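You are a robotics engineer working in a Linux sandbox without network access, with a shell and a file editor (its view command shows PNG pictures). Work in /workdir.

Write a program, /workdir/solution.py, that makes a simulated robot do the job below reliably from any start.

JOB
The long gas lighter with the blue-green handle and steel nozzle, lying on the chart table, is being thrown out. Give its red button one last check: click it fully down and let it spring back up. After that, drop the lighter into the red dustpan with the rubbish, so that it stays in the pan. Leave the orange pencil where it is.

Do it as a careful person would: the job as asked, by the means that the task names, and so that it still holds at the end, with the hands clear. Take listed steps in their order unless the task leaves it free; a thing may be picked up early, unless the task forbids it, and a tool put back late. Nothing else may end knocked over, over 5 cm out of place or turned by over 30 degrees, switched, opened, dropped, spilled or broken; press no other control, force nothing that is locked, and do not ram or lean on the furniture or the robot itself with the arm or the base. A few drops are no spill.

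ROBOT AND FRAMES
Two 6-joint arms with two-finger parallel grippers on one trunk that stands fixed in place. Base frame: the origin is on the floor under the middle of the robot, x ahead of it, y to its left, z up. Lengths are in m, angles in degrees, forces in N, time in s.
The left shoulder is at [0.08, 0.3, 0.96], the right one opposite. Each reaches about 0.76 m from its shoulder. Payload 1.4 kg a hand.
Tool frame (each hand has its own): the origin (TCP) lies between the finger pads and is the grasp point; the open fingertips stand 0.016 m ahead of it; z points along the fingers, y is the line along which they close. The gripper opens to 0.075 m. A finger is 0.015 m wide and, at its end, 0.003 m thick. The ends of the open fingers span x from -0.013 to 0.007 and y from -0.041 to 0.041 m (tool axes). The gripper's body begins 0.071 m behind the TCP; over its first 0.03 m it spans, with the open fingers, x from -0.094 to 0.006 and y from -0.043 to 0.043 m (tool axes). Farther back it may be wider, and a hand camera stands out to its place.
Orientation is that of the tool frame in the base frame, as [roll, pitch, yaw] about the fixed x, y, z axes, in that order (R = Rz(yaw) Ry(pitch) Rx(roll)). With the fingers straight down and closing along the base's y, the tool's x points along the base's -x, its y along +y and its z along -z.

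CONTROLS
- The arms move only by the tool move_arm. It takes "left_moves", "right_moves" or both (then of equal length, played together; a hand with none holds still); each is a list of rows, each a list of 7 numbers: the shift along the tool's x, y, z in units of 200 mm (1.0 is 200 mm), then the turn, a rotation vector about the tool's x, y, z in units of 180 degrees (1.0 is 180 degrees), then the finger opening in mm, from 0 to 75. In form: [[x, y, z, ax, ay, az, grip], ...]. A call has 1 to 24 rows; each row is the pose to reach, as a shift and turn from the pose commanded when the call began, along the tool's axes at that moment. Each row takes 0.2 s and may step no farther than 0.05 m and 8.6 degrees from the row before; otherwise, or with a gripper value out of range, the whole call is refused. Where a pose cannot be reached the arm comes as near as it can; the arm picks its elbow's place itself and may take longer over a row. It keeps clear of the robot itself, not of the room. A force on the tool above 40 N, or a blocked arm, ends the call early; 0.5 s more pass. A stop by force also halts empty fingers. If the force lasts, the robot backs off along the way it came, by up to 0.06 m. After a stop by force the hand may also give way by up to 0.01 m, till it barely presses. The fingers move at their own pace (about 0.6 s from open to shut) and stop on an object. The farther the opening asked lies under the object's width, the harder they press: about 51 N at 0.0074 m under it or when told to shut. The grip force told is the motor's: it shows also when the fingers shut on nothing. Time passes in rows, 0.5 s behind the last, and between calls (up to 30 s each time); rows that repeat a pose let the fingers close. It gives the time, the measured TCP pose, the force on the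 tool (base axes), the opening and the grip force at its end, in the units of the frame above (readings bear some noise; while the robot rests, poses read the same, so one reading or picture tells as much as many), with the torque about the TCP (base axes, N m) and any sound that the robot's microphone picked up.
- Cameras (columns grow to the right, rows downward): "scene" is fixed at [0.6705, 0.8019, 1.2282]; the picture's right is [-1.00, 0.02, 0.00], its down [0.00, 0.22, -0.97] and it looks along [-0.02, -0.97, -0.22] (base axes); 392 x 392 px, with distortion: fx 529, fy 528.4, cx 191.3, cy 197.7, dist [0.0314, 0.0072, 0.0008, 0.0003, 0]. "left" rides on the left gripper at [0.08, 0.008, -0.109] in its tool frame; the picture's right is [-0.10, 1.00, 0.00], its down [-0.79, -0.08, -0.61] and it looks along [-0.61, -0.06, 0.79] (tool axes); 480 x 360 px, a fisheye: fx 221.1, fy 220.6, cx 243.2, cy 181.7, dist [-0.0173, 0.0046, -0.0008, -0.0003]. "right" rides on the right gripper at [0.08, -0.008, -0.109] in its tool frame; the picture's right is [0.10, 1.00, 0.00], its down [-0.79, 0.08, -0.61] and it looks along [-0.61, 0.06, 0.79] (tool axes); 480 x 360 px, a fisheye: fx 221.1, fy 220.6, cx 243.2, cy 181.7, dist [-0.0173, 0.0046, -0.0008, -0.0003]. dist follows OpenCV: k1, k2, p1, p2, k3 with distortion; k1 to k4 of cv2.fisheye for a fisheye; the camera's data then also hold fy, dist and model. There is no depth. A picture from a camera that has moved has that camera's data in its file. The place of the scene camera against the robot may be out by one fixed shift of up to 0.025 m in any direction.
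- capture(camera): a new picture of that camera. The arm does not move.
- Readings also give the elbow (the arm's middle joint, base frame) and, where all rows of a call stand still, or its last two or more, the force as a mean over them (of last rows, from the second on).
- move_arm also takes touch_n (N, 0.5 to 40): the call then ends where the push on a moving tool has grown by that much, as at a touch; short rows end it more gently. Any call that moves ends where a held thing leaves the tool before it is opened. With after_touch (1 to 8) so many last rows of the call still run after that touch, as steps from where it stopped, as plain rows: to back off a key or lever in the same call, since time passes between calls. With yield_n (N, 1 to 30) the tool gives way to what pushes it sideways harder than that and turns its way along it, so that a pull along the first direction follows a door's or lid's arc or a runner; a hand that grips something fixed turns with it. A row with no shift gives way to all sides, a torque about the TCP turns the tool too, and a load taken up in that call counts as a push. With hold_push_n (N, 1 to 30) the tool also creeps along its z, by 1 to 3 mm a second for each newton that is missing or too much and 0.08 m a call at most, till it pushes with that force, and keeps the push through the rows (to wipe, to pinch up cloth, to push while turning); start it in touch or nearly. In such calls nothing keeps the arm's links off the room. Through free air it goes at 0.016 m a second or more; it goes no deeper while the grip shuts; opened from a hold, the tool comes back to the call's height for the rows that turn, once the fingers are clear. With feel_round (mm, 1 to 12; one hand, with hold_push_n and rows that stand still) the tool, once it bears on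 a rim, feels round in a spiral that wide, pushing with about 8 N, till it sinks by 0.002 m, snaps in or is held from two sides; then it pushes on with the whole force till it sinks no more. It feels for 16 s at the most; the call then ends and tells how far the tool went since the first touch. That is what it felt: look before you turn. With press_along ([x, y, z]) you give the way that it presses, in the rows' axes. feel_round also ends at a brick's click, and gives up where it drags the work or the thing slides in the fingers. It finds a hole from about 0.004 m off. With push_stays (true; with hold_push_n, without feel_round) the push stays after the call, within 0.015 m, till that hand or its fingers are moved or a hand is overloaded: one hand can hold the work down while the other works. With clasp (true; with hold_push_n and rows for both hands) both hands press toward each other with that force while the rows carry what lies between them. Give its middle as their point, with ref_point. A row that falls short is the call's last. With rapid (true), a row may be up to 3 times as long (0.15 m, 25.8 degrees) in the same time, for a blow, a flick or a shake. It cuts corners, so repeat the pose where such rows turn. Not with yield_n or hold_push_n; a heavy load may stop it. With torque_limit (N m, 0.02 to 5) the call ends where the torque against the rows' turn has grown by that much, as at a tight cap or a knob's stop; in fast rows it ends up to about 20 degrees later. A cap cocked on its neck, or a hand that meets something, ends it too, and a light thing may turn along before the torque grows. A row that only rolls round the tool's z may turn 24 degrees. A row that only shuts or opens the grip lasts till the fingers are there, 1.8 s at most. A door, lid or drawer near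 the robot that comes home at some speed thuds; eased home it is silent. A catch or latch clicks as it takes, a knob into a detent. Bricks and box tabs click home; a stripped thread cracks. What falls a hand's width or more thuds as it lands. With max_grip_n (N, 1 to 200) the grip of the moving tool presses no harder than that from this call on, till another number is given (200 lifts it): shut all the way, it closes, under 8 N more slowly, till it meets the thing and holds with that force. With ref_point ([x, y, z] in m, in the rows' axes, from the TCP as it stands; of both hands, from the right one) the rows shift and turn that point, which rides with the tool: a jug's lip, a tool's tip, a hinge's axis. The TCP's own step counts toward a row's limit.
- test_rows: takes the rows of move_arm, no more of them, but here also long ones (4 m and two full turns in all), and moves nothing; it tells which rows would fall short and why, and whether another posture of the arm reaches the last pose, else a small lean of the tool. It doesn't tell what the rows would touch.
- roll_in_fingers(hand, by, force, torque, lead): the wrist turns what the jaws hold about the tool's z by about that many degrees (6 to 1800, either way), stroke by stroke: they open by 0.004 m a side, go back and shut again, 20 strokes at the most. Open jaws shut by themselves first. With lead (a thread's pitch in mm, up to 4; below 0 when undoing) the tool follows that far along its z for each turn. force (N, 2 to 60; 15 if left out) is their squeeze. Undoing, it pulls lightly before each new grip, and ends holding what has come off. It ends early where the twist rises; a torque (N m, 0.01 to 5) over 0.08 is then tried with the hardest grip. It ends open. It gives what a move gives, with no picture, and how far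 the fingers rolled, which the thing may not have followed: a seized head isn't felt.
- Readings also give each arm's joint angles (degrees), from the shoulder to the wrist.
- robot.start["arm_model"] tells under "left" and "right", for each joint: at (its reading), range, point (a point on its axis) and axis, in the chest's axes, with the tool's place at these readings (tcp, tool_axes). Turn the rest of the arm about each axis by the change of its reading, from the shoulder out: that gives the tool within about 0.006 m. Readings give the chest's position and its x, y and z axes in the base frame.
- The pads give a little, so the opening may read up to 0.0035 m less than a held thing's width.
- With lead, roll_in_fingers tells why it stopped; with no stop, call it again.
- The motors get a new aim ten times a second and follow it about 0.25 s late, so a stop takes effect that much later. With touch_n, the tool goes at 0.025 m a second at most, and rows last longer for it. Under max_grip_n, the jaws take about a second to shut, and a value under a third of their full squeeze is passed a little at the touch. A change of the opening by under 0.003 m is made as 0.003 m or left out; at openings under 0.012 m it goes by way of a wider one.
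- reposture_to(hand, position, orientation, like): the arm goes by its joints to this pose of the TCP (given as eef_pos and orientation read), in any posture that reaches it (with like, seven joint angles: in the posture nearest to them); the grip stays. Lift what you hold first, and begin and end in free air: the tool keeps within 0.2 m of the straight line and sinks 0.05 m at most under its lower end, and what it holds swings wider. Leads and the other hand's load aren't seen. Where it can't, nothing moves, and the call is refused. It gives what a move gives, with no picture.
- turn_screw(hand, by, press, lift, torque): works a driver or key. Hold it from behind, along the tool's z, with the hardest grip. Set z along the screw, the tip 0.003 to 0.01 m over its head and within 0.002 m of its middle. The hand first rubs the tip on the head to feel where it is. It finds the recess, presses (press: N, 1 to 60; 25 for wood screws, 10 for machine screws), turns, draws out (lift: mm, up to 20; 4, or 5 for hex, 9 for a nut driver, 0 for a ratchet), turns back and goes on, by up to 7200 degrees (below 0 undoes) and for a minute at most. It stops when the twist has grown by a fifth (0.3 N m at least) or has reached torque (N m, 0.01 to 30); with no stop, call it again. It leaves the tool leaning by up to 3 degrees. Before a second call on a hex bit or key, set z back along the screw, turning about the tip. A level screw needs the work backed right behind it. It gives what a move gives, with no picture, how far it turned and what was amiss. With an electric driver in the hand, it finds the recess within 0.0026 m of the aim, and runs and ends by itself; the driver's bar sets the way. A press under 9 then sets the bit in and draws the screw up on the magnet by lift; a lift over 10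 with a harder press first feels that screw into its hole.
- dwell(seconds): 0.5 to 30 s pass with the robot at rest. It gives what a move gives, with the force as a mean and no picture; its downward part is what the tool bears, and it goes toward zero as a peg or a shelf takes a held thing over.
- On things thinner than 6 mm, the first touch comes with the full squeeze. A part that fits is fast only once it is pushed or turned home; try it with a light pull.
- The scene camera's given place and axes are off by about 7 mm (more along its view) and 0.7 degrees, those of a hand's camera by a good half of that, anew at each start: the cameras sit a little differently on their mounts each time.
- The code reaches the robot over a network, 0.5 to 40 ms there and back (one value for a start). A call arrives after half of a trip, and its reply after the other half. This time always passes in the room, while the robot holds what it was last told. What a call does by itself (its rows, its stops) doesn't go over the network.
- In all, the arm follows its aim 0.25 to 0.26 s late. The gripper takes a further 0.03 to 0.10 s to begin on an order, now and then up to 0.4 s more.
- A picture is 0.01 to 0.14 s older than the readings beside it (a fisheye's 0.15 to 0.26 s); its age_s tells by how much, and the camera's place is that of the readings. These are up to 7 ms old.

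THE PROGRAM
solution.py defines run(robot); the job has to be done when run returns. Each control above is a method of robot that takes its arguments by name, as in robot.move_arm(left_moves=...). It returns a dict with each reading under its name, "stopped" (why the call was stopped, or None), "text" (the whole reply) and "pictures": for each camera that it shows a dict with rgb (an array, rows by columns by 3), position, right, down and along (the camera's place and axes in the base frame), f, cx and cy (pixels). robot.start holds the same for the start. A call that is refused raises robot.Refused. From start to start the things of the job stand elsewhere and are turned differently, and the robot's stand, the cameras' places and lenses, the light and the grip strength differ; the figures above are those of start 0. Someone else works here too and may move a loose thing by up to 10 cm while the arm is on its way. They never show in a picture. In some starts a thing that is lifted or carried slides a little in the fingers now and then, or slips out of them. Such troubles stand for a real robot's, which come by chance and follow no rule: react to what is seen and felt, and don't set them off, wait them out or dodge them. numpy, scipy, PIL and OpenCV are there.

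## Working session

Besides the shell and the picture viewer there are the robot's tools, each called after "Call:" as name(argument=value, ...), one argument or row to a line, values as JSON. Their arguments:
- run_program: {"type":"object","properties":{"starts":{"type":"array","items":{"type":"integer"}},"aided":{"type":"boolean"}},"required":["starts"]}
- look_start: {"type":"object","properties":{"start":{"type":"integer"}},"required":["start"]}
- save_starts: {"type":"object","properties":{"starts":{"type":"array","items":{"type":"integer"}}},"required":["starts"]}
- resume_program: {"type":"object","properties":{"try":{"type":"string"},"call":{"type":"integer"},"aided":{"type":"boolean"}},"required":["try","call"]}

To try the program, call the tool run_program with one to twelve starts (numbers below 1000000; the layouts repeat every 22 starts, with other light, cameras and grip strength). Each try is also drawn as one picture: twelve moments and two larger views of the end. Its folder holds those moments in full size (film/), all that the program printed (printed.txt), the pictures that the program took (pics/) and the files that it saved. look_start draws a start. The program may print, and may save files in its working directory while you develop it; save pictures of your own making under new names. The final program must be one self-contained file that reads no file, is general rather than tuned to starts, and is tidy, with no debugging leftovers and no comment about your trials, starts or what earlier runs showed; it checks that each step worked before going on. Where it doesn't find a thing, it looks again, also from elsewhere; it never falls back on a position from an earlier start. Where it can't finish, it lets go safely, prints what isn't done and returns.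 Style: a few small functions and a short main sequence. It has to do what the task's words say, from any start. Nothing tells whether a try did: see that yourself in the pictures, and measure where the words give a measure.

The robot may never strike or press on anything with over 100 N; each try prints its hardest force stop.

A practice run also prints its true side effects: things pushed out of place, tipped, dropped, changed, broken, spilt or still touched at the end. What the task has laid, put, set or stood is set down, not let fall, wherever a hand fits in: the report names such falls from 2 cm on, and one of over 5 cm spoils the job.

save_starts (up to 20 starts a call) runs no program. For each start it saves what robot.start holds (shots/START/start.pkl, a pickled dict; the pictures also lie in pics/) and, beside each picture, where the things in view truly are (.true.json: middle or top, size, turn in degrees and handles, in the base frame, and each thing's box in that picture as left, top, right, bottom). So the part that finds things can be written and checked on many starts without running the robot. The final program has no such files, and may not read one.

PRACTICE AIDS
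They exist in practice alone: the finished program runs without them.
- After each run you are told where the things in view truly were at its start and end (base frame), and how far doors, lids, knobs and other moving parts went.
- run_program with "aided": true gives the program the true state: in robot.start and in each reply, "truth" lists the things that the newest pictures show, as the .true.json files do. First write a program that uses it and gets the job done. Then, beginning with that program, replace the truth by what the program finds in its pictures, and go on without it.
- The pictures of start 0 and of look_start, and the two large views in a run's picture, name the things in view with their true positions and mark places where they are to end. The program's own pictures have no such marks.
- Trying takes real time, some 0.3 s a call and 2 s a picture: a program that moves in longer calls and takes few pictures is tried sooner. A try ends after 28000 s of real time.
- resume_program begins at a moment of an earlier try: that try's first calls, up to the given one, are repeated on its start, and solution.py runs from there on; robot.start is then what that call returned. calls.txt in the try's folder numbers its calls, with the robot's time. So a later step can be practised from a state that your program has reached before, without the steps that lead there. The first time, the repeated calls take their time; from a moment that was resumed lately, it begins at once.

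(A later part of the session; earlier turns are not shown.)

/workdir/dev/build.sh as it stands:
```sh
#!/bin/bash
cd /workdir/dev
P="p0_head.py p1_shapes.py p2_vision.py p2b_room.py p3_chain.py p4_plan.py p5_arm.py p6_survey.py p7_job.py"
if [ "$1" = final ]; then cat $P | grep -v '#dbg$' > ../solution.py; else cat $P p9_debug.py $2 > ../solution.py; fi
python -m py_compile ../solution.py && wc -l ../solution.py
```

```bash
cd /workdir/dev; cat p2b_room.py p3_chain.py p4_plan.py
```

```text
def mark_table(view, things):
    """Add masks of the bare table top, known by its tint round the things on it, of clutter and of the redder rim."""
    ring = np.vstack([place(thing) + disc(radius, 40) for thing in things for radius in (0.04, 0.08, 0.16)])
    tints, clear = view.colour("tint", ring)
    wooden = tints[(clear > 0.5) & (np.abs(tints[:, 0] - tints[:, 1] - 0.32) < 0.1) & (tints[:, 0] < 0.86)]
    green, blue = np.moveaxis(view.masks["tint"] - np.median(wooden if len(wooden) else tints, 0), -1, 0)
    bare = ramp(np.abs(green), 0.065, 0.035) * ramp(np.abs(blue), 0.11, 0.07)
    view.masks.update(bare=bare, clutter=cv2.dilate(1 - bare, np.ones((9, 9))),
                      rim=ramp(green, -0.02, -0.06) * ramp(blue, -0.02, -0.08))


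def find_edge(view, things):
    """The visible length and the pose of the table's front edge, its x pointing across the table."""
    heading, distance = lattice(range(-70, 71, 2), np.arange(0.25, 0.66, 0.005)).T
    edges = about("z", heading) @ frame(np.outer(distance, [1, 0, 0]) + TABLE * UP)
    places = carry(inv(edges), [place(thing) for thing in things])
    edges = edges @ frame(places.mean(1) * [0, 1, 0])
    strip = lattice([0], np.linspace(-0.5, 0.5, 41), [0])[:, None] + lattice((0.006, 0.016, 0.03), [0], [0])
    top, rim = (view.share(colour, carry(edges[:, None], strip * [side, 1, 1])) for colour, side in (("bare", 1), ("rim", -1)))
    lengths = (top * rim).mean(-1) * (np.abs(places[..., 0] - 0.22) < 0.23).all(1)
    return lengths.max(), edges[lengths.argmax()]


def find_radio(view, edge):
    """The likeness and the place of the best match for a yellow upright on a dark foot."""
    spots = carry(edge, lattice(np.arange(0.1, 0.4, 0.01), np.arange(-0.7, 0.7, 0.01), [0]))
    faces = spots[:, None] - 0.03 * unit((spots[:, None] - place(view.pose)) * [1, 1, 0])
    body, foot = (faces + np.outer(heights, UP) for heights in ((0.05, 0.07, 0.09, 0.11, 0.13), (0.005, 0.02)))
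    likeness = view.share("yellow", body) * (1 + view.share("dark", foot) - view.share("yellow", foot))
    return likeness.max(), spots[likeness.argmax()]


# ---------------------------------------------------------------- kinematics

class Chain:
    """One arm in closed form. Joints: swivel, lift, elbow, wrist pitch, wrist yaw and roll, in degrees."""

    LOW = np.array([-110, -60, 15, -72, -87, -118])
    HIGH = np.array([110, 110, 158, 101, 87, 118])

    def __init__(self, model, chest):
        points = np.array(model["point"]) + chest
        self.base = np.array([*points[0][:2], points[1][2]])
        self.offset = np.linalg.norm(points[1] - self.base)
        axis = unit(np.array(model["axis"][6]))
        wrist = points[6] + axis * dot(points[5] - points[6], axis)
        self.links = np.linalg.norm(np.diff([points[1], points[3], points[4], wrist], axis=0), axis=1)
        self.wrist = np.array(model["tool_axes"]) @ (wrist - chest - model["tcp"])

    def joints(self, pose):
        """The joints for tool poses; the elbow reads 0 where the pose is out of reach."""
        upper, fore, last = self.links
        wrist = carry(pose, [self.wrist])[..., 0, :] - self.base
        out = unit(wrist * [1, 1, 0])
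        left = np.cross(UP, out)
        x, y, z = (pose[..., :3, k] for k in range(3))
        link = unit(z - left * dot(z, left)[..., None])
        hinge = np.cross(link, left)
        reach = wrist - last * link - self.offset * out
        r, h = dot(reach, out), reach[..., 2]
        elbow = np.arccos(np.clip((r * r + h * h - upper ** 2 - fore ** 2) / (2 * upper * fore), -1, 1))
        lift = np.arctan2(r, h) - np.arctan2(fore * np.sin(elbow), upper + fore * np.cos(elbow))
        pitch = (np.arctan2(dot(link, out), link[..., 2]) - lift - elbow + np.pi) % (2 * np.pi) - np.pi
        return np.degrees(np.stack([np.radians(bearing(out)), lift, elbow, pitch, np.arcsin(dot(z, left)),
                                    np.arctan2(dot(y, hinge), -dot(x, hinge))], -1))

    def pose(self, joints):
        swivel, lift, elbow, pitch, yaw, roll = joints
        pose = frame(self.base, [0, 0, swivel]) @ frame([self.offset, 0, 0])
        for angle, length in zip((lift, elbow, pitch), self.links):
            pose = pose @ about("y", angle) @ frame(length * UP)
        return pose @ about("x", -yaw) @ about("z", roll) @ frame(-self.wrist)

    def slack(self, pose):
        """Degrees left to the nearest joint limit; a nearly straight elbow counts as one."""
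        joints = self.joints(pose)
        return np.minimum(joints - self.LOW, self.HIGH - joints).min(-1)

    def nearest(self, pose):
        """The joints for a pose; if it is out of reach, those that keep its place and come closest in turn."""
        joints = self.joints(pose)
        if self.slack(pose) > 0:
            return joints

        def miss(angles):
            error = inv(pose) @ self.pose(angles)
            return np.r_[1000 * place(error), rotvec(error)]

        return least_squares(miss, np.clip(joints, self.LOW + 1, self.HIGH - 1), bounds=(self.LOW, self.HIGH)).x

    def lifted(self, pose, height):
        """The pose raised straight up, leaning as a turn of the shoulder would make it, so that it stays in reach."""
        away = unit((carry(pose, [self.wrist])[..., 0, :] - self.base) * [1, 1, 0])
        angle = np.degrees(height / dot(place(pose) - self.base, away))
        return frame(place(pose) + height * UP, np.cross(away, UP) * angle[..., None]) @ frame(-place(pose)) @ pose

    def path(self, first, last, step=0.035):
        """Poses with the joints turning evenly from the first angles to the last, in steps that fit a row."""
        for count in itertools.count(int(np.abs(last - first).max() / 8) + 1):
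            poses = np.array([self.pose(q) for q in np.linspace(first, last, count + 1)])
            steps = inv(poses[:-1]) @ poses[1:]
            if all(np.linalg.norm(place(s)) < step and np.linalg.norm(rotvec(s)) < 8 for s in steps):
                return poses

    def sinking(self, joints):
        """How far the fingertips sink for each joint's turn, in metres a radian."""
        heights = [carry(self.pose(joints + step), [FINGERTIP])[0, 2] for step in 0.01 * np.eye(7, 6)]
        return (heights[6] - np.array(heights[:6])) / np.radians(0.01)


# ---------------------------------------------------------------- planning

FINGERS_DOWN = about("y", 180)
HOVER = 0.08
JAWS_APART, JAWS_OPEN = 0.046, 0.075
HANDLE_PLACES, NOZZLE_PLACES = (-0.03, 0.005, 0.035), (0.1, 0.145)
INSTRUMENT_DEPTH, INSTRUMENT_HEIGHT = 0.345, 0.17
RADIO_RADIUS, RADIO_HEIGHT = 0.06, 0.29
RELAY_COST = 5


def filled(corners, spacing):
    """Points on all lines between the corners, thinned to the given spacing."""
    shares = np.linspace(0, 1, 9)[:, None, None, None]
    points = np.vstack([corners, (corners[:, None] * shares + corners[None] * (1 - shares)).reshape(-1, 3)])
    return points[np.unique(np.round(points / spacing), axis=0, return_index=True)[1]]


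@functools.cache
def hand_points(opening):
    """Points that stand for the gripper, its camera and the wrist in clearance checks."""
    parts = hand_parts(opening)
    camera = lattice([0.074, 0.1], [-0.018, 0.018], [-0.105, -0.133])
    stalk = lattice(np.linspace(0, 0.07, 5), [0], [-0.115])
    tips = np.vstack([blade[blade[:, 2] > 0] for blade in parts[:2]])
    return np.vstack([tips, camera, stalk] + [filled(blade, 0.012) for blade in parts[:2]]
                     + [filled(part, 0.03) for part in parts[2:]])


def wrist_motor(chain, pose):
    """Points on the motor that stands out from the wrist."""
    wrist = carry(pose, [chain.wrist])
    left = np.cross(UP, unit((wrist - chain.base) * [1, 1, 0]))
    out = unit(np.cross(pose[..., None, :3, 2], left))
    ring = lattice([0.1], [-0.033, 0.033], [-0.033, 0.033])
    return wrist + out * ring[:, :1] + left * ring[:, 1:2] + np.cross(out, left) * ring[:, 2:]


LIGHTER_POINTS = np.vstack([lattice(np.linspace(-0.058, 0.058, 9), [-0.012, 0.012], [-0.01, 0.01]),
                            lattice(np.linspace(0.07, NOZZLE_END, 12), [0], [0])])


class World:
    """Where things are, as last seen, and a picture of the whole table."""

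    def __init__(self):
        self.lighter = self.pan = self.edge = self.radio = self.overview = None

    def middle(self):
        """The place to look at: between the things, or straight ahead while neither has been seen."""
        known = [place(pose) for pose in (self.lighter, self.pan) if pose is not None]
        return np.mean(known or [[0.7, 0, TABLE]], 0)

    def depth(self, points):
        """How far points lie behind the table's front edge."""
        return (points - place(self.edge)) @ self.edge[:3, 0]

    def pan_heights(self, points, margin):
        """The pan's height under each point, all its parts being wider by the margin."""
        x, y = np.moveaxis(((points - place(self.pan)) @ self.pan[:3, :3])[..., :2], -1, 0)
        y = np.abs(y)
        footprint = (x > PAN_BACK - margin) & (x < PAN_LIP + margin) & (y < PAN_SIDE + margin)
        hollow = (x > PAN_BACK + 0.012 + margin) & (y < PAN_SIDE - 0.003 - margin)
        grip = (x > PAN_GRIP - margin) & (x < PAN_BACK + 0.012 + margin) & (y < 0.013 + margin)
        floor = np.where(x > PAN_STEP - margin, STEP_HEIGHT, 0.002)
        wall = np.interp(x - margin, [PAN_KNEE, PAN_LIP], [PAN_HEIGHT, 0])
        return np.where(grip, PAN_TOP, footprint * np.where(hollow, floor, np.maximum(wall, floor)))

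    def gap(self, points, margin):
        """The least height of a set of points over the things under them; below 0 also among the instruments."""
        gaps = points[..., 2] - TABLE
        barred = np.zeros(gaps.shape, bool)
        if self.edge is not None:
            barred |= (self.depth(points) > INSTRUMENT_DEPTH - margin) & (gaps > INSTRUMENT_HEIGHT - margin)
        if self.radio is not None:
            barred |= (np.linalg.norm((points - self.radio)[..., :2], axis=-1) < RADIO_RADIUS + margin) & (gaps < RADIO_HEIGHT)
        if self.pan is not None:
            gaps = gaps - self.pan_heights(points, margin)
        return np.where(barred, -0.05, gaps).min(-1)


def body(chain, poses, opening):
    return np.concatenate([carry(poses, hand_points(opening)), wrist_motor(chain, poses)], -2)


def strain(chain, poses):
    """A cost for coming near the joints' limits; infinite beyond them."""
    slack = chain.slack(poses)
    return np.where(slack > 3, 2 * ramp(slack, 15, 3) ** 2, np.inf)


def crowding(world, chain, poses, opening):
    """A cost for coming near other things, at the poses and on the way down to them; infinite for a hit."""
    points = body(chain, poses, opening)
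    cost = sum(price * (world.gap(points, margin) < 0) for margin, price in ((0.002, np.float64(1e9)), (0.008, 3), (0.016, 1), (0.028, 0.5)))
    cost = cost + 1e9 * (world.gap(body(chain, chain.lifted(poses, HOVER), opening), 0.004) < 0)
    bulk = points[..., np.r_[hand_points(opening)[:, 2] < -0.02, [True] * 4], :]
    return np.where(cost < 1e9, cost + 8 * ramp(world.gap(bulk, 0.004), 0.025, 0.005) ** 2, np.inf)


def cheapest(costs, extra, count=1):
    """Indices and totals of the best candidates, working out the dear extra cost only as far as needed."""
    order = np.argsort(costs)[:min(np.isfinite(costs).sum(), 3000)]
    totals = np.full(len(order), np.inf)
    for first in range(0, len(order), 150):
        batch = order[first:first + 150]
        if costs[batch[0]] > np.sort(totals)[:count][-1]:
            break
        totals[first:first + 150] = costs[batch] + extra(batch)
    best = [k for k in np.argsort(totals)[:count] if np.isfinite(totals[k])]
    return order[best], totals[best]


def ground_frame(lighter):
    """The lighter's frame turned about its length so that z is as near as can be to straight up."""
    pose = lighter.copy()
    pose[:3, 1] = unit(np.cross(UP, pose[:3, 0]))
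    pose[:3, 2] = np.cross(pose[:3, 0], pose[:3, 1])
    return pose


def plan_press(world, chain):
    """The cost and the tool's pose, in the lighter's frame, for the shut fingertips on the button."""
    yaw, pitch, roll = lattice(range(0, 360, 15), range(-36, 37, 6), range(-60, 61, 6)).T
    poses = about("z", yaw) @ about("x", roll) @ about("y", pitch) @ FINGERS_DOWN
    down = -poses[:, 2, :3]
    contact = FINGERTIP + np.clip(5 * down, -1, 1) * [0.004, 0.002, 0]
    poses[:, :3, 3] = BUTTON - (poses[:, :3, :3] @ contact[..., None])[..., 0]
    tools = world.lighter @ poses
    costs = ((pitch / 20) ** 2 + (roll / 20) ** 2 + strain(chain, tools)
             + 0.8 * np.sin(np.radians(yaw)) ** 2 + 0.8 * np.sin(np.radians(yaw / 2)) ** 2)

    def extra(batch):
        bulk = carry(poses[batch], hand_points(0)[hand_points(0)[:, 2] < -0.02])
        over = (np.abs(bulk[..., 1]) < 0.025) & (bulk[..., 0] > -0.07) & (bulk[..., 2] < 0.03 - 0.01 * (bulk[..., 0] > 0.07))
        return crowding(world, chain, tools[batch], 0) + np.where(over.any(-1), np.inf, 0)

    best, total = cheapest(costs, extra)
    return (total[0], poses[best[0]]) if len(best) else (np.inf, None)


def grasps(x):
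    """Tool poses at a place along the lighter, in its ground frame, and their costs: a row of rolls for each hold."""
    on_nozzle = x > HANDLE[0]
    pitches, rolls = ((-36, -27, -18), (-7, 0, 7)) if on_nozzle else (range(-36, 37, 9), range(-35, 36, 7))
    flip, pitch, roll = lattice((0, 180), pitches, rolls).T
    poses = about("x", roll) @ about("z", flip) @ about("y", pitch) @ FINGERS_DOWN
    poses[:, :3, 3] = [x, 0, 0] - poses[:, :3, 2] * [0.007, FINGERTIP[2], 0]
    tips = carry(poses, lattice([-0.005, 0.007], [-0.026, 0.026], [FINGERTIP[2]]))
    depth = 0.008 + 0.0038 * np.maximum(ramp(np.abs(roll), 0, 21), on_nozzle)
    costs = (pitch / 28) ** 2 + (roll / 14) ** 2 + (roll / 13) ** 4 + (80 * x if on_nozzle else ((x - 0.005) / 0.04) ** 2)
    return raised(poses, -depth - tips[..., 2].min(-1)).reshape(-1, len(rolls), 4, 4), costs.reshape(-1, len(rolls))


def plan_grasps(world, chain, places):
    """The cost and the best tool pose of each hold that the arm can take on the lighter as it lies."""
    for poses, costs in map(grasps, places):
        tools = ground_frame(world.lighter) @ poses
        costs += strain(chain, tools)
        in_reach = np.isfinite(costs)
        costs[in_reach] += crowding(world, chain, tools[in_reach], JAWS_APART)
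        yield from ((row.min(), rolls[row.argmin()]) for row, rolls in zip(costs, poses) if np.isfinite(row.min()))


def gripped(grasp):
    """The tool in the lighter's frame once the pads lie flat on the handle, with z on the side of the wrist."""
    lighter = inv(grasp)
    x = unit(lighter[:3, 0] * [1, 0, 1])
    z = np.cross(x, [0, 1, 0]) * -np.sign(x[0])
    lighter[:3] = np.transpose([x, np.cross(z, x), z, place(lighter) * [1, 0, 1]])
    return inv(lighter)


def misplacement(poses):
    """How badly the lighter lies at these poses in the pan's frame: near or over its walls, or out over the lip."""
    butt, neck, tip, middle = np.moveaxis(carry(poses, lattice([-0.052, 0.052, NOZZLE_END, 0.068], [0], [0])), -2, 0)
    cost = (np.hypot(middle[..., 0], middle[..., 1]) / 0.05) ** 2
    for point, radius in ((butt, 0.016), (neck, 0.016), (tip, 0.005)):
        room = np.minimum(PAN_SIDE - 0.003 - np.abs(point[..., 1]), point[..., 0] - PAN_BACK - 0.012) - radius
        front = (PAN_LIP if point is tip else PAN_STEP - radius) - point[..., 0]
        cost = cost + (np.minimum(room - 0.018, 0) / 0.009) ** 2 + (np.minimum(front - 0.005, 0) / 0.018) ** 2
    return cost


@functools.cache
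def pan_spots():
    """Good poses for the lighter in the pan's frame, a few for each direction, and their costs."""
    spots = []
    for yaw in range(0, 360, 6):
        poses = frame(lattice(np.arange(-0.06, 0.07, 0.01), np.arange(-0.08, 0.09, 0.01), [0.014]), [0, 0, yaw])
        poses = poses @ frame([-0.068, 0, 0])
        costs = misplacement(poses)
        spots += [(poses[k], costs[k]) for k in np.argsort(costs)[[0, 1, 2, 4, 6, 9, 13, 18, 24]] if costs[k] < 20]
    return np.array([pose for pose, _ in spots]), np.array([cost for _, cost in spots])


def plan_release(world, chain, hold, spots=None):
    """The cost and the tool's pose for letting go in the pan or at other spots; `hold` is the tool in the lighter's frame."""
    poses, spot_costs = spots or (world.pan @ pan_spots()[0], pan_spots()[1])
    pitch, roll = lattice(range(-30, 31, 10), range(-80, 81, 10)).T
    leans = about("y", pitch) @ about("x", roll)
    clear = np.concatenate([carry(leans, LIGHTER_POINTS), carry(leans @ hold, hand_points(JAWS_APART))], 1)
    rise = np.maximum(-0.010 - clear[..., 2].min(-1), 0)
    lighters = (poses[:, None] @ raised(leans, rise)).reshape(-1, 4, 4)
    rise = np.tile(rise, len(poses))
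    tools = lighters @ hold
    costs = (spot_costs[:, None] + (pitch / 25) ** 2 + (roll / 45) ** 2).ravel() + (rise / 0.02) ** 2 + strain(chain, tools)
    extra_rise = np.zeros(len(costs))

    def extra(batch):
        bulk = body(chain, tools[batch], JAWS_APART)
        low = np.minimum(world.gap(bulk, 0.012) - 0.003, world.gap(carry(lighters[batch], LIGHTER_POINTS), 0.003))
        extra_rise[batch] = more = np.maximum(-low, 0)
        final = raised(tools[batch], more)
        return (((rise[batch] + more) ** 2 - rise[batch] ** 2) / 0.02 ** 2 + crowding(world, chain, final, JAWS_APART)
                + np.where(chain.slack(final) > 3, 0, np.inf))

    best, total = cheapest(costs, extra)
    if len(best): k=best[0]; globals()['DBG']=[float(x) for x in (round(spot_costs[k//len(pitch)],1),pitch[k%len(pitch)],roll[k%len(pitch)],round((rise[k]+extra_rise[k])*1000))] #dbg
    return (total[0], raised(tools[best[0]], extra_rise[best[0]])) if len(best) else (np.inf, None)


def table_spots(world, arms):
    """Free poses for the lighter on the table, and the cost of bringing it to the pan from each."""
    grid = lattice(np.arange(0.06, 0.2, 0.025), np.arange(-0.3, 0.31, 0.025), range(0, 360, 15))
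    spots = world.edge @ frame(grid * [1, 1, 0] + 0.014 * UP, grid * [0, 0, 1])
    points = carry(spots, LIGHTER_POINTS)
    spots = spots[(world.gap(points, 0.035) > 0.003) & (world.depth(points).min(-1) > 0.04)]
    onward = np.full(len(spots), np.inf)
    holds = [(poses[costs < 10], costs[costs < 10]) for x in HANDLE_PLACES for poses, costs in zip(*grasps(x))]
    for arm, (poses, costs) in itertools.product(arms, holds):
        totals = costs + strain(arm.chain, spots[:, None] @ poses) + plan_release(world, arm.chain, gripped(poses[costs.argmin()]))[0]
        better = np.flatnonzero(totals.min(-1) < onward)
        hands = body(arm.chain, spots[better] @ poses[totals[better].argmin(-1)], JAWS_APART)
        onward[better] = np.minimum(onward[better], totals[better].min(-1) + 6 * (world.gap(hands, 0.03) < 0))
    footprint = lattice(np.linspace(-0.07, 0.2, 16), [-0.025, 0, 0.025], [-0.014])
    costs = RELAY_COST + onward + 20 * world.overview.share("clutter", carry(spots, footprint))
    best = np.argsort(costs)[:900]
    return spots[best], costs[best]


def plan_carry(world, arms, options):
    """Of options (cost, arm, grasp), the best arm, grasp and pose for letting go: in the pan, or else on the way to it."""
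    best = np.inf, None, None, None
    for relay in (False, True):
        spots = table_spots(world, arms) if relay else None
        for cost, arm, grasp in sorted(options, key=lambda option: option[0]):
            if cost + relay * RELAY_COST < best[0]:
                more, release = plan_release(world, arm.chain, gripped(grasp), spots)
                if cost + more < best[0]: keep = arm.name, relay, cost + more, cost, 'spot/pitch/roll/rise', DBG, 'tilts', np.degrees(np.arccos(-grasp[2, 2])), np.degrees(np.arccos(-release[2, 2])), 'x', 1000 * grasp[0, 3], 'roll', np.degrees(np.arcsin(grasp[2, 1])) #dbg
                best = min(best, (cost + more, arm, grasp, release), key=lambda plan: plan[0])
        if best[0] < 2 * RELAY_COST:
            break
    if best[1] is None:
        raise Trouble("no hand can bring the lighter to the pan")
    note('CARRY plan', *keep) #dbg
    return best[1:]
```

```bash
cd /workdir/dev; cat p5_arm.py p6_survey.py
```

```text
# ---------------------------------------------------------------- the arms

class Arm:
    """One arm. `aim` holds its joints as commanded, `joints` as read; `held` is the tool in the held lighter's frame."""

    PLAY = np.array([0.18, 0.75, 0.33, 0.2, 0.27, 0.23])
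    STIFFNESS = np.array([75, 73, 77, 15, 10, 10])
    OPEN_TIPS = np.array([[0.0065, -0.0394, 0.016], [0.0065, 0.0394, 0.016]])

    def __init__(self, robot, name):
        self.robot, self.name = robot, name
        self.chain = Chain(robot.start["arm_model"][name], np.array(robot.start["chest position"]))
        self.read(robot.start)
        self.opening, self.aim, self.held = JAWS_OPEN, self.joints, None
        self.parking = self.lookout(self.chain.base * [1, 2, 1] + [0.8, 0, 0], reach=0.26)
        self.mount = inv(self.pose) @ View(robot.start["pictures"][name]).pose

    def read(self, reply):
        turn = Rotation.from_euler("xyz", reply[f"{self.name}_orientation"], degrees=True)
        self.pose = frame(reply[f"{self.name}_eef_pos"], np.degrees(turn.as_rotvec()))
        self.joints = self.chain.joints(self.pose)
        self.force = np.array(reply[f"{self.name}_wrist_force"])
        self.width = reply[f"{self.name}_gripper_width"]
        self.stopped, self.clicked = reply.get("stopped"), "click" in str(reply.get("heard"))
        LOG.append(('read', self.name, {k: v for k, v in reply.items() if k != 'pictures'})) #dbg

    def play(self, poses):
        """Shift the command as from the first of these poses to the others, till the arm is stopped."""
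        for first in range(0, len(poses) - 1, 24):
            steps = inv(poses[first]) @ poses[first + 1:first + 25]
            rows = [np.r_[place(step) / 0.2, rotvec(step) / 180, 1000 * self.opening].tolist() for step in steps]
            self.read(self.robot.move_arm(**{f"{self.name}_moves": rows}))
            if self.stopped:
                self.aim = self.joints
                note('STOPPED', self.stopped) #dbg
                return

    def command(self, joints, step=0.035):
        before = self.aim, self.joints #dbg
        poses, self.aim = self.chain.path(self.aim, joints, step), joints
        self.play(poses)
        LOG.append(('cmd', self.name, *before, joints, self.joints, self.force)) #dbg

    def move(self, goal, step=0.035):
        """Go to a pose, aiming beyond it by the play that friction leaves in each joint."""
        joints = self.chain.nearest(goal)
        way, error = np.sign(joints - self.joints), np.abs(joints - self.joints)
        advance = np.maximum(way * (joints - self.aim) + self.PLAY, 0.7 * error)
        slack = np.clip(self.aim, joints - 2 * self.PLAY, joints + 2 * self.PLAY)
        self.command(np.where(error > 0.1, self.aim + way * advance, slack), step)
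        if self.stopped:
            raise Trouble(f"the {self.name} arm was stopped ({self.stopped})")

    def settle(self, goal, within=0.002):
        """Go gently to a pose and correct what is left. False if something holds the hand up."""
        for _ in range(3):
            self.move(goal, 0.015)
            error = place(self.pose - goal)
            note('settle', _, 1000 * error, 'slack', round(float(self.chain.slack(goal))), self.force) #dbg
            if error[2] > 0.014 or np.linalg.norm(error * [1, 1, 0.6]) < within:
                break
        return error[2] <= 0.009

    def rise(self, height):
        self.move(self.chain.lifted(self.pose, height), 0.015)

    def fingers(self, opening):
        if opening != self.opening:
            self.opening = opening
            self.play(np.array([np.eye(4)] * 3))

    def holding(self):
        return self.opening == 0 and 0.005 < self.width < 0.036

    def look(self):
        self.read(self.robot.dwell(seconds=0.5))
        return self.view(self.robot.capture(camera=self.name)["pictures"][self.name])

    def view(self, picture):
        view = View(picture)
        view.pose, view.tool = self.pose @ self.mount, self.pose
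        for part in hand_parts(self.width):
            view.hide(carry(self.pose, part))
        LOG.append(('view', self.name, picture, view.pose, self.pose, self.width)) #dbg
        return view

    def calibrate(self, views):
        """Shift the camera's mount so that the open fingertips lie where the pictures show them."""
        view, tips = views[0], carry(views[0].tool, self.OPEN_TIPS)
        for some in [views] + [[one] for one in views]:
            seen = fingertips(some, view.pixels(tips))
            fit = least_squares(lambda mm: (view.pixels(tips - view.pose[:3, :3] @ mm / 1000) - seen).ravel(), np.zeros(3))
            note('calib', self.name, fit.x, fit.fun) #dbg
            if np.abs(fit.fun).max() < 1.4 and np.linalg.norm(fit.x) < 22:
                self.mount = self.mount @ frame(fit.x / 1000)
                return

    def lookout(self, target, turn=0, reach=0.35):
        """A pose high and close to the body from which the camera sees the table round a target, or to one side of it."""
        swivel = frame(self.chain.base, [0, 0, np.clip(bearing(target - self.chain.base), -45, 45)])
        pose = swivel @ frame([reach, 0, 0.16], [0, -32, 0]) @ FINGERS_DOWN
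        wrist = frame(carry(pose, [self.chain.wrist])[0])
        return wrist @ about("z", turn) @ inv(wrist) @ pose

    def outline(self, poses):
        """Points of the hand and of what it holds, at these poses of the tool."""
        points = body(self.chain, poses, self.opening)
        return np.concatenate([points, carry(poses @ inv(self.held), LIGHTER_POINTS)], -2) if self.holding() else points


# ---------------------------------------------------------------- getting about

def routes(arm, goal):
    """Ways to a pose as lists of joint angles: level ones at several heights, then ones with a detour."""
    chain = arm.chain
    for detour, level in itertools.product(range(3), TABLE + PAN_TOP + np.array([0.016, 0.04, 0.07, 0.11])):
        first, last = (chain.nearest(chain.lifted(pose, max(level - arm.outline(pose)[:, 2].min(), 0)))
                       for pose in (arm.pose, goal))
        if not detour:
            yield [first, last]
        elif arm.holding():
            yield [first, np.r_[first[:5], last[5]] if detour == 1 else np.r_[last[:5], first[5]], last]
        else:
            yield [first, chain.nearest(arm.lookout(place(arm.pose if detour == 1 else goal))), last]


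def travel(arm, world, goal):
    """Go to a pose by the first way that keeps the hand and its load above the pan and clear of the rest."""
    tried = []
    for stops in routes(arm, goal):
        points = arm.outline(np.vstack([arm.chain.path(first, last) for first, last in zip(stops, stops[1:])]))
        tried.append((min(world.gap(points, 0.015).min(), points[..., 2].min() - TABLE - PAN_TOP), stops))
        if tried[-1][0] > 0.01:
            break
    room, stops = max(tried, key=lambda route: route[0])
    note('travel', arm.name, len(tried), 1000 * room, arm.chain.nearest(goal)) #dbg
    for stop in [arm.chain.pose(joints) for joints in stops] + [goal]:
        if not alike(arm.pose, stop, 0.006, 2):
            arm.move(stop)


def make_room(arm, arms, world):
    """Park the other arm, unless it holds the lighter."""
    for other in arms:
        if other is not arm and not other.holding() and not alike(other.pose, other.parking, 0.04, 10):
            travel(other, world, other.parking)


def overviews(arms, world):
    """Pictures of the table from one place after another. A hand that holds the lighter stays where it is."""
    for turn in (0, 35, -35):
        for arm in sorted(arms, key=lambda arm: np.linalg.norm(arm.chain.base - world.middle())):
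            if not arm.holding():
                make_room(arm, arms, world)
                travel(arm, world, arm.lookout(world.middle(), turn))
                arm.fingers(JAWS_OPEN)
                yield arm.look()
    make_room(None, arms, world)
    yield View(arms[0].robot.capture(camera="scene")["pictures"]["scene"])


def findings(view, world):
    """What a picture shows, as names with merits and values; a merit over 1 is beyond doubt."""
    lighter, pan = find_both(view)
    together = 0.3 * bool(lighter and pan and min(lighter.merit, pan.merit) > 1)
    sightings = {name: sighting for name, sighting in (("lighter", lighter), ("pan", pan)) if sighting}
    for name, sighting in sightings.items():
        yield name, sighting.merit + together, sighting.level
    if sightings and view.fisheye:
        things = [sighting.level for sighting in sightings.values()]
        mark_table(view, things)
        length, edge = find_edge(view, things)
        likeness, radio = find_radio(view, edge)
        note('room', length, 1000 * place(edge) @ edge[:3, 0], bearing(edge[:3, 0]), 'radio', likeness, 1000 * radio) #dbg
        if length > 0.08:
            yield "edge", length / 0.2, edge
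        if length > 0.08 and likeness > 1.2:
            yield "radio", likeness / 1.4, radio
        if lighter:
            view.hide_lighter(lighter.pose)
            yield "overview", lighter.merit + together, view


def survey(arms, world, needs, views=()):
    """Look from more and more places till the things needed have been seen well."""
    merits = dict.fromkeys(needs, 0)
    for batch in itertools.chain([views], ([view] for view in overviews(arms, world))):
        for name, merit, value in itertools.chain(*(findings(view, world) for view in batch)):
            if merit > merits.get(name, np.inf):
                merits[name] = merit
                setattr(world, name, value)
        if min(merits.values()) > 1:
            break
    if world.radio is None:
        merits.pop("radio", None)
    if min(merits.values()) == 0:
        raise Trouble(f"the {min(merits, key=merits.get)} is nowhere to be seen")


def get_ready(arms, world):
    """Raise the hands, set their cameras right and take in the table."""
    scene = View(arms[0].robot.start["pictures"]["scene"])
    world.lighter, world.pan = (sighting and sighting.level for sighting in find_both(scene))
    views = []
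    for arm in arms:
        first = arm.view(arm.robot.start["pictures"][arm.name])
        arm.move(raised(arm.pose, 0.06))
        arm.move(arm.lookout(world.middle()))
        views.append(arm.look())
        arm.calibrate([views[-1], first])
        views[-1].pose = arm.pose @ arm.mount
        arm.move(arm.parking)
    survey(arms, world, ("lighter", "pan", "edge", "radio", "overview"), views)


def line_up(arms, world, planner):
    """Bring a hand over the lighter, planning anew till it lies where the plan has it."""
    for _ in range(4):
        arm, offset, opening = planner(arms, world)
        planned = world.lighter
        make_room(arm, arms, world)
        arm.fingers(opening)
        travel(arm, world, arm.chain.lifted(planned @ offset, HOVER))
        lighter, pan = find_both(arm.look())
        if not lighter:
            break
        world.lighter, shift = lighter.level, place(lighter.level - planned)
        if pan and pan.merit > 0.9:
            world.pan = pan.level
        elif np.linalg.norm(shift) < 0.045:
            world.pan = frame(shift * [1, 1, 0]) @ world.pan  # so small a shift is the camera's, and holds for both
        if alike(planned, world.lighter, 0.02, 7):
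            return arm, offset, lighter.pose
    raise Trouble("the lighter is not where it was")


def descend(arm, lighter, offset, heights):
    """Come down towards a pose in the lighter's frame, getting right above it at each height."""
    for height in heights:
        for _ in range(3):
            if not arm.settle(arm.chain.lifted(lighter @ offset, height)):
                raise Trouble("something is in the hand's way")
            sighting = track(arm.look(), LIGHTER, lighter)
            if not sighting:
                raise Trouble("the lighter has moved")
            lighter = sighting.pose
            note('tip', height, 1000 * carry(inv(lighter) @ arm.pose, [FINGERTIP])[0], 'want', 1000 * carry(offset, [FINGERTIP])[0]) #dbg
            if np.hypot(*place(arm.pose - lighter @ offset)[:2]) < 0.0028:
                break
    return lighter
```

```bash
cd /workdir/dev; cat p7_job.py p9_debug.py; cat t27.py t31.py piv.py brief.sh
```

```text
# ---------------------------------------------------------------- the click

FIRM_PRESS, HARDEST_PRESS = 22, 32


def upright(lighter):
    return lighter[2, 2] > 0.8


def choose_press(arms, world):
    """The shut fingertips on the button or, if the lighter lies on its side, the open fingers round it."""
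    if upright(world.lighter):
        plans = [(*plan_press(world, arm.chain), arm, 0) for arm in arms]
    else:
        plans = [(cost, inv(world.lighter) @ ground_frame(world.lighter) @ grasp, arm, JAWS_APART)
                 for arm in arms for cost, grasp in plan_grasps(world, arm.chain, BUTTON[:1])]
    cost, offset, arm, opening = min(plans, key=lambda plan: plan[0], default=[None] * 4)
    if offset is None:
        raise Trouble("the button is out of reach")
    note('PRESS plan', arm.name, cost, 'tilt', np.degrees(np.arccos(-offset[2, 2])), 'yaw', bearing(-offset[:3, 0])) #dbg
    return arm, offset, opening


def bear_down(arm):
    """Press straight down, by bending each joint as such a force would, till well past the click. True if it clicked."""
    rest, bend = arm.aim, np.degrees(arm.chain.sinking(arm.joints) / arm.STIFFNESS)
    newtons, enough, clicked = 0, HARDEST_PRESS, False
    while newtons < 1.5 * HARDEST_PRESS and arm.force[2] < enough and not arm.stopped:
        newtons += np.clip(enough + 1 - arm.force[2], 2, 6)
        arm.command(rest + newtons * bend, 0.008)
        note('bear', newtons, arm.force, 1000 * place(arm.pose), arm.clicked) #dbg
        if arm.clicked and not clicked:
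            clicked, enough = True, np.clip(arm.force[2] + 5, FIRM_PRESS, HARDEST_PRESS)
    return clicked


def press(arm, lighter, offset):
    arm.move(raised(lighter @ offset, -0.003), 0.005)
    note('CONTACT', 1000 * (carry(inv(lighter) @ arm.pose, [FINGERTIP])[0] - carry(offset, [FINGERTIP])[0]), arm.force) #dbg
    rest = arm.aim
    clicked = bear_down(arm)
    arm.look() #dbg
    arm.command(rest, 0.01)
    return clicked


def pinch(arm, lighter, offset):
    arm.settle(lighter @ offset)
    arm.fingers(0)
    clicked = arm.clicked
    arm.fingers(JAWS_APART)
    return clicked


def click(arms, world):
    arm, offset, lighter = line_up(arms, world, choose_press)
    lighter = descend(arm, lighter, offset, (0.035, 0.016))
    clicked = (press if upright(world.lighter) else pinch)(arm, lighter, offset)
    arm.rise(0.02)
    arm.rise(HOVER - 0.02)
    if not clicked:
        raise Trouble("the button did not click")


# ---------------------------------------------------------------- the disposal

def choose_grasp(arms, world):
    """The grasp that is best together with the way of letting go that it leads to; never one on the button."""
    places = (HANDLE_PLACES if upright(world.lighter) else HANDLE_PLACES[:2]) + NOZZLE_PLACES
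    options = [(cost, arm, grasp) for arm in arms for cost, grasp in plan_grasps(world, arm.chain, places)]
    arm, grasp, _ = plan_carry(world, arms, options)
    return arm, inv(world.lighter) @ ground_frame(world.lighter) @ grasp, JAWS_APART


def look_past_load(arm):
    """Measure how the lighter sits in the fingers, and give the picture with the lighter masked out."""
    view = arm.look()
    if not arm.holding():
        raise Trouble("the lighter is not in the fingers")
    sighting = track(view, LIGHTER, arm.pose @ inv(arm.held), 0.008, 5.0)
    if sighting:
        arm.held = inv(sighting.pose) @ arm.pose
    view.hide_lighter(arm.pose @ inv(arm.held))
    note('hold', arm.width * 1000, 1000 * place(gripped(arm.held)), rotvec(gripped(arm.held) @ inv(FINGERS_DOWN))) #dbg
    return view


def pick_up(arms, world):
    arm, offset, lighter = line_up(arms, world, choose_grasp)
    lighter = descend(arm, lighter, offset, (0.035, 0.012))
    arm.settle(lighter @ offset)
    arm.held = inv(lighter) @ ground_frame(lighter) @ gripped(inv(ground_frame(lighter)) @ arm.pose)
    note('before grip', 1000 * place(inv(lighter) @ arm.pose), 1000 * place(offset), arm.force) #dbg
    arm.fingers(0)
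    if not arm.holding():
        arm.fingers(JAWS_APART)
        raise Trouble("the fingers missed the handle")
    arm.rise(0.04)
    look_past_load(arm)
    return arm


def in_pan(pan, lighter):
    """Whether the handle lies over the pan's floor and the nozzle is not far out."""
    x, y, _ = carry(inv(pan) @ lighter, lattice([-0.045, 0.068, NOZZLE_END], [0], [0])).T
    note('in pan', 1000 * x, 1000 * y) #dbg
    outside = np.max([PAN_BACK - x, x - [PAN_LIP, PAN_STEP, PAN_LIP], np.abs(y) - PAN_SIDE], 0)
    return (outside < [0, 0, 0.04]).all()


def line_up_release(arm, arms, world):
    """Carry the lighter over its place, planning anew if it has slid or the pan stands elsewhere. Gives the tool's goal."""
    for _ in range(4):
        hold, planned = gripped(arm.held), world.pan
        goal = plan_carry(world, arms, [(0, arm, hold)])[2]
        travel(arm, world, arm.chain.lifted(goal, HOVER))
        view = look_past_load(arm)
        if in_pan(planned, goal @ inv(hold)):
            around = planned @ frame(np.vstack([disc(0, 1), disc(0.045, 6), disc(0.09, 12)]))
            pan = track_any(view, PAN, around, 0.02, 4.0)
            if not pan:
                raise Trouble("the pan is not where it was")
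            note('pan', pan.match, pan.seen, 1000 * place(inv(planned) @ pan.pose), rotvec(inv(planned) @ pan.pose)); LOG.append(('fit', 'red', pan.pose)) #dbg
            world.pan, goal = levelled(pan.pose, frame()), pan.pose @ inv(planned) @ goal
        if alike(hold, gripped(arm.held), 0.008, 8) and alike(planned, world.pan, 0.02, 7):
            return goal
    raise Trouble("the lighter does not keep still over the pan")


def release(arm, goal):
    if not arm.settle(arm.chain.lifted(goal, 0.025), 0.005):
        raise Trouble("something is in the lighter's way")
    arm.settle(goal, 0.005)
    arm.robot.capture(camera='scene') #dbg
    arm.fingers(JAWS_APART)
    arm.robot.capture(camera='scene') #dbg
    arm.move(arm.chain.lifted(arm.pose @ frame([0, 0, -0.03]), 0.02), 0.01)
    arm.rise(HOVER - 0.02)


def throw_out(arms, world):
    """Move the lighter till it is seen lying in the pan; it may be set down on the way for a better grasp."""
    for _ in range(5):
        holder = next(filter(Arm.holding, arms), None)
        if not holder and in_pan(world.pan, world.lighter):
            return
        holder = holder or pick_up(arms, world)
        release(holder, line_up_release(holder, arms, world))
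        survey(arms, world, ("lighter", "pan", "overview"))
    raise Trouble("the lighter does not come to lie in the pan")


# ---------------------------------------------------------------- the job

def back_off(arms):
    for arm in arms:
        if arm.opening == 0 and not arm.holding():
            arm.fingers(JAWS_APART)
        height = arm.pose[2, 3] - TABLE
        if height < HOVER:
            arm.rise(HOVER + 0.02 - height)


def attempt(step, arms, world, tries):
    """Do a step; after any trouble, back off, take a new look at the table and begin the step again."""
    for count in range(1, tries + 1):
        try:
            if count > 1:
                back_off(arms)
                survey(arms, world, ["pan"] if any(map(Arm.holding, arms)) else ["lighter", "pan", "overview"])
            return step(arms, world)
        except Trouble as trouble: #dbg
            note('TROUBLE', trouble) #dbg
            if count == tries: #dbg
                raise #dbg
        except Trouble:
            if count == tries:
                raise


def let_go(arms, world):
    """Set down what is held on whatever lies under it, and take the hands away."""
    for arm in filter(Arm.holding, arms):
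        arm.command(arm.chain.nearest(raised(arm.pose, -max(world.gap(arm.outline(arm.pose), 0.005), 0))), 0.01)
        arm.fingers(JAWS_APART)
    with contextlib.suppress(Trouble):
        back_off(arms)


def run(robot):
    arms, world = [Arm(robot, name) for name in ("left", "right")], World()
    to_do = ["click the lighter's button", "drop the lighter into the dustpan"]
    try:
        get_ready(arms, world)
        attempt(click, arms, world, 5)
        to_do.pop(0)
        attempt(throw_out, arms, world, 8)
    except (Trouble, robot.Refused) as trouble:
        print(f"Not done: {'; '.join(to_do)}. Reason: {trouble}.")
        let_go(arms, world)


_run = run
def run(robot):
    import pickle, traceback, time
    globals()['ROBOT'] = robot
    t0 = time.process_time()
    try:
        _run(robot)
    except Exception:
        note(traceback.format_exc()); print(traceback.format_exc()[-600:])
    pickle.dump(LOG, open('log.pkl', 'wb'))
    open('notes.txt', 'w').write('\n'.join(e[1] for e in LOG if e[0] == 'note') + '\n')
    print('cpu', round(time.process_time() - t0))
exec(open('load.py').read())
import pickle
ims=[]
for run,idx in eval(sys.argv[1]):
    L=pickle.load(open(f'/workdir/runs/{run}/log.pkl','rb')); n=-1
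    for i,e in enumerate(L):
        if e[0]=='view': v=e; fits=[]
        if e[0]=='fit' and e[1]=='teal': fits.append(e[2])
        if e[0]=='note' and e[1].startswith('hold'):
            n+=1
            if n==idx:
                view=View(v[2]); view.pose=v[3]
                for part in hand_parts(v[5]): view.hide(carry(v[4],part))
                ims.append(draw(view,[(LIGHTER,fits[0])],2,(140,90,340,270)))
grid(ims,3,"/tmp/z.png")
exec(open('load.py').read())
import pickle,glob
def sight(view,pose):
    def doubt(other):
        change=inv(pose)@other; return np.r_[place(change)/0.008,rotvec(change)/5]
    return Sighting(view,LIGHTER,pose,doubt)
out=[]
for path in sorted(glob.glob('/workdir/runs/009*/log.pkl')+glob.glob('/workdir/runs/01*/log.pkl')):
    L=pickle.load(open(path,'rb')); line=path.split('/')[-2]
    for i,e in enumerate(L):
        if e[0]=='view': v=e; fits=[]
        if e[0]=='fit' and e[1]=='teal': fits.append(e[2])
        if e[0]=='note' and e[1].startswith('hold') and fits:
            view=View(v[2]); view.pose=v[3]
            for part in hand_parts(v[5]): view.hide(carry(v[4],part))
            s=sight(view,fits[0]); w=sight(view,fits[0]@frame([0.02,0,0.02],[0,35,0]))
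            line+=f' {s.match:.2f}/{s.seen:.2f}'+(f'(x{w.match:.2f})' if not alike(s.pose,w.pose,.006,6) and w.match>.5 else '')
    print(line)
exec(open('load.py').read())
import pickle,glob
for path in sorted(sum([glob.glob(f'/workdir/runs/{a}*/log.pkl') for a in sys.argv[1:]],[])):
    L=pickle.load(open(path,'rb')); line=''; last=None; ref=None; prev=None
    for e in L:
        if e[0]=='note' and e[1].startswith('before grip'): line+='\n   x='+e[1].split('] [')[1].split()[0]+':'; ref=None
        if e[0]=='note' and e[1].startswith('hold'): line+=' H'
        if e[0]=='read' and 0.005<e[2][e[1]+'_gripper_width']<0.036 and e[2][e[1]+'_gripper_force']>10:
            T={t['name']:t for t in e[2].get('truth',[])}
            if 'long gas lighter' not in T or e[2]['time']==prev: continue
            prev=e[2]['time']; tool=toolpose(e[2],e[1]); c=carry(inv(tool),[T['long gas lighter']['centre']])[0]
            if 'lighter button' not in T: continue
            b=carry(inv(tool),[T['lighter button']['centre']])[0]; ax=np.array(T['lighter button']['axis'])@tool[:3,:3]
            a=np.degrees(np.arctan2(ax[0],ax[2]))
            if ref is None: ref=(a,b)
            line+=f' {a-ref[0]:.0f}({1000*(b-ref[1])[0]:.0f},{1000*(b-ref[1])[2]:.0f})'
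    print(path.split('/')[-2],line)
#!/bin/bash
for d in $(ls -d ../runs/$1*); do echo "== $(basename $d)"; grep -E "${2:-TROUBLE|plan|ON BUTTON|STOPPED|Traceback|Error}" $d/notes.txt | sed 's/spot\/pitch\/roll\/rise //' | cut -c1-130; done
```

```bash
cd /workdir/dev; ./build.sh; cat load.py; ls ../runs; python piv.py 009 010 011 | cut -c1-260
```

```text
1235 ../solution.py
import time
for _f in "p0_head.py p1_shapes.py p2_vision.py p2b_room.py p3_chain.py p4_plan.py p5_arm.py p6_survey.py p7_job.py".split(): exec(compile(open('/workdir/dev/'+_f).read(),_f,'exec'))
from util import *
def toolpose(r,h):
    return frame(r[h+'_eef_pos'],np.degrees(Rotation.from_euler('xyz',r[h+'_orientation'],degrees=True).as_rotvec()))
def true_lighter(t):
    return frame(t['centre'],[0,0,t['yaw']])@frame([-0.0675,0,0])
def true_pan(t):
    return frame([*t['centre'][:2],TABLE],[0,0,t['yaw']])@frame([0.0415,0,0])
def draw(view,items,k=2,box=None):
    im=view.rgb.astype(np.uint8).copy(); im[view.clear<.5]=im[view.clear<.5]//2+np.array([0,0,50],np.uint8)
    im=cv2.resize(im,None,fx=k,fy=k,interpolation=cv2.INTER_CUBIC)
    for thing,pose in items:
        for part in thing.parts:
            pts,edge,n,found,seen=edges_near(view,pose,part,2.5)
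            for u,f in zip(view.pixels(carry(pose,pts)),found):
                cv2.circle(im,tuple(np.clip((u+.5)*k-.5,-99,9999).round().astype(int).tolist()),1,(0,255,0) if f else (255,0,255),-1)
        if thing is LIGHTER:
            u=view.pixels(carry(pose,[[NOZZLE_END,0,0]]))[0]; cv2.circle(im,tuple(np.clip((u+.5)*k-.5,-99,9999).round().astype(int).tolist()),3,(255,255,0),1)
    if box: im=im[box[1]*k:box[3]*k,box[0]*k:box[2]*k]
    return im
003_start0
004_start0
005_start0
006_start1
006_start2
007_start0
008_start1
008_start2
008_start3
008_start4
008_start5
008_start6
009_start11
009_start2
009_start3
009_start5
009_start6
009_start8
010_start10
010_start12
010_start13
010_start14
010_start15
010_start16
010_start7
010_start9
011_start10
011_start16
011_start17
011_start20
012_start16
009_start11 
   x=7.2: 0(0,0) -0(0,-0) -0(0,-0) H -0(1,-1) -2(1,6) -2(-0,7) -2(-1,7) H -2(-0,7) -2(-0,8) -2(-0,8)
   x=2.8: 0(0,0) 0(-1,1) 0(-1,1) H
   x=-6.1: 0(0,0) -6(0,0) -6(0,0) H 7(0,0) -11(-5,0) 4(-2,1) -1(-2,1) -3(-2,1) H 10(-0,2) -4(-0,2) -4(-0,2) H 1(-3,-1) 1(-4,0) 8(-4,-1)
009_start2 
   x=37.2: 0(0,0)
   x=37.2: 0(0,0) -0(0,1) -0(0,1) H 2(1,4) -1(-3,5) 1(1,2) 1(1,2) H 0(-2,3) 0(-2,3) H 0(-2,4) H 0(-3,4) 0(-3,4) H 0(-1,4) 0(-1,4) 0(-1,4) H 0(-4,4) 0(-4,5)
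009_start3 
   x=1.8: 0(0,0) -0(1,2) -0(1,2) H 0(1,2) 1(9,2) 1(9,2) H 1(10,2) 1(10,2) H 1(9,1) 1(8,2)
009_start5 
   x=38.2: 0(0,0) 0(1,1) 0(1,0) H 2(2,2) 2(-6,6) 3(-4,4) 2(-5,5) H 2(-5,5) H 3(-4,7) 3(-5,8) H 4(-3,6) 4(-3,6) H 4(-5,6) 3(-4,6)
009_start6 
   x=39.1: 0(0,0) 6(10,16) 6(10,15) H 7(9,14) 6(10,8) 6(12,9) 6(12,10) H 6(16,15) 4(15,13) 4(15,12) 4(16,14) 4(14,12) 3(15,14)
009_start8 
   x=9.1: 0(0,0) -0(-0,-0) -0(-0,-0) H -0(-0,-1) 2(-3,2) 2(-4,1) 2(-3,2) H 2(-3,2) 2(-4,3)
   x=-9.1: 0(0,0) -0(1,1) 1(-0,2) H -5(1,2) 19(-5,7) 16(-4,6) 16(-4,6) H 14(-2,8) 13(-4,8) 13(-4,8) H 14(-4,8) 13(-6,7) 14(-6,6)
010_start10 
   x=39.1: 0(0,0) 0(2,1) 0(1,1) H 0(1,1) 1(-3,-4) 0(-2,-4) 0(-2,-4) H 1(-2,-3) 4(-2,-2)
010_start12 
   x=38.2: 0(0,0) 2(-0,2) 2(0,2) H 2(0,2) 5(-6,2) 5(-6,3) 5(-6,2) H 5(-6,4) 4(-7,2)
010_start13 
   x=39.1: 0(0,0) -0(1,1) -0(1,1) H -0(1,-1) 2(1,-3) 3(3,-3) 3(4,-3) H 3(4,-1) 3(4,-2) 3(4,-1)
010_start14 
   x=1.8: 0(0,0) -0(0,0) -0(-1,1) H 0(-1,1) -1(1,2) -1(1,1) -1(1,1) H -1(2,1) -0(1,1)
010_start15 
   x=37.2: 0(0,0) 0(0,0) 0(0,-0) H 3(2,3) 3(3,5) 3(2,5) 3(2,5) H 3(4,5) 2(6,6) 2(6,6) H 2(5,5) 2(5,5) 3(5,4)
010_start16 
010_start7 
   x=39.1: 0(0,0) 0(-0,1) 0(-0,1) H 1(1,2) 7(3,3) 7(2,3) 7(2,3) H 7(3,3) 7(3,3)
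010_start9 
   x=38.2: 0(0,0) 0(0,0) 0(0,0) H 0(-3,-2) -1(9,-6) 0(7,-3) 0(7,-3) H 0(7,-1) 1(-3,7) 1(-3,6) 1(-3,6) H 1(-4,6) 0(7,-2) 0(8,-2) 0(8,-2) H 0(9,-3) 1(9,-3) 1(9,-2) 0(9,-3)
011_start10 
   x=8.2: 0(0,0) 1(0,1) 1(0,1) H 0(1,3) 0(-2,4) 0(-1,3) 0(-1,3) H 0(0,2) 0(0,3) 0(-0,3)
011_start16 
   x=39.1: 0(0,0)
   x=39.1: 0(0,0) 0(2,1) 0(2,1) H 0(3,2) 8(5,4) 8(5,3) 8(5,3) H 8(4,2) 8(4,2)
   x=-32.2: 0(0,0) 0(1,1) 0(1,1) H 0(1,-0) 2(4,1) 3(4,1) 2(4,0) H 2(5,2) 2(5,1)
011_start17 
   x=38.2: 0(0,0) 0(-0,0) 0(-1,1) H 0(-1,-2) 3(-7,2) 3(-9,4) 3(-9,4) H 3(-9,5) 4(-7,4)
011_start20 
   x=37.2: 0(0,0) 0(1,-0) 0(1,-0) H 28(5,20) 30(2,23) 30(1,24) 30(1,24) H 29(-1,23) 26(-1,23)
```

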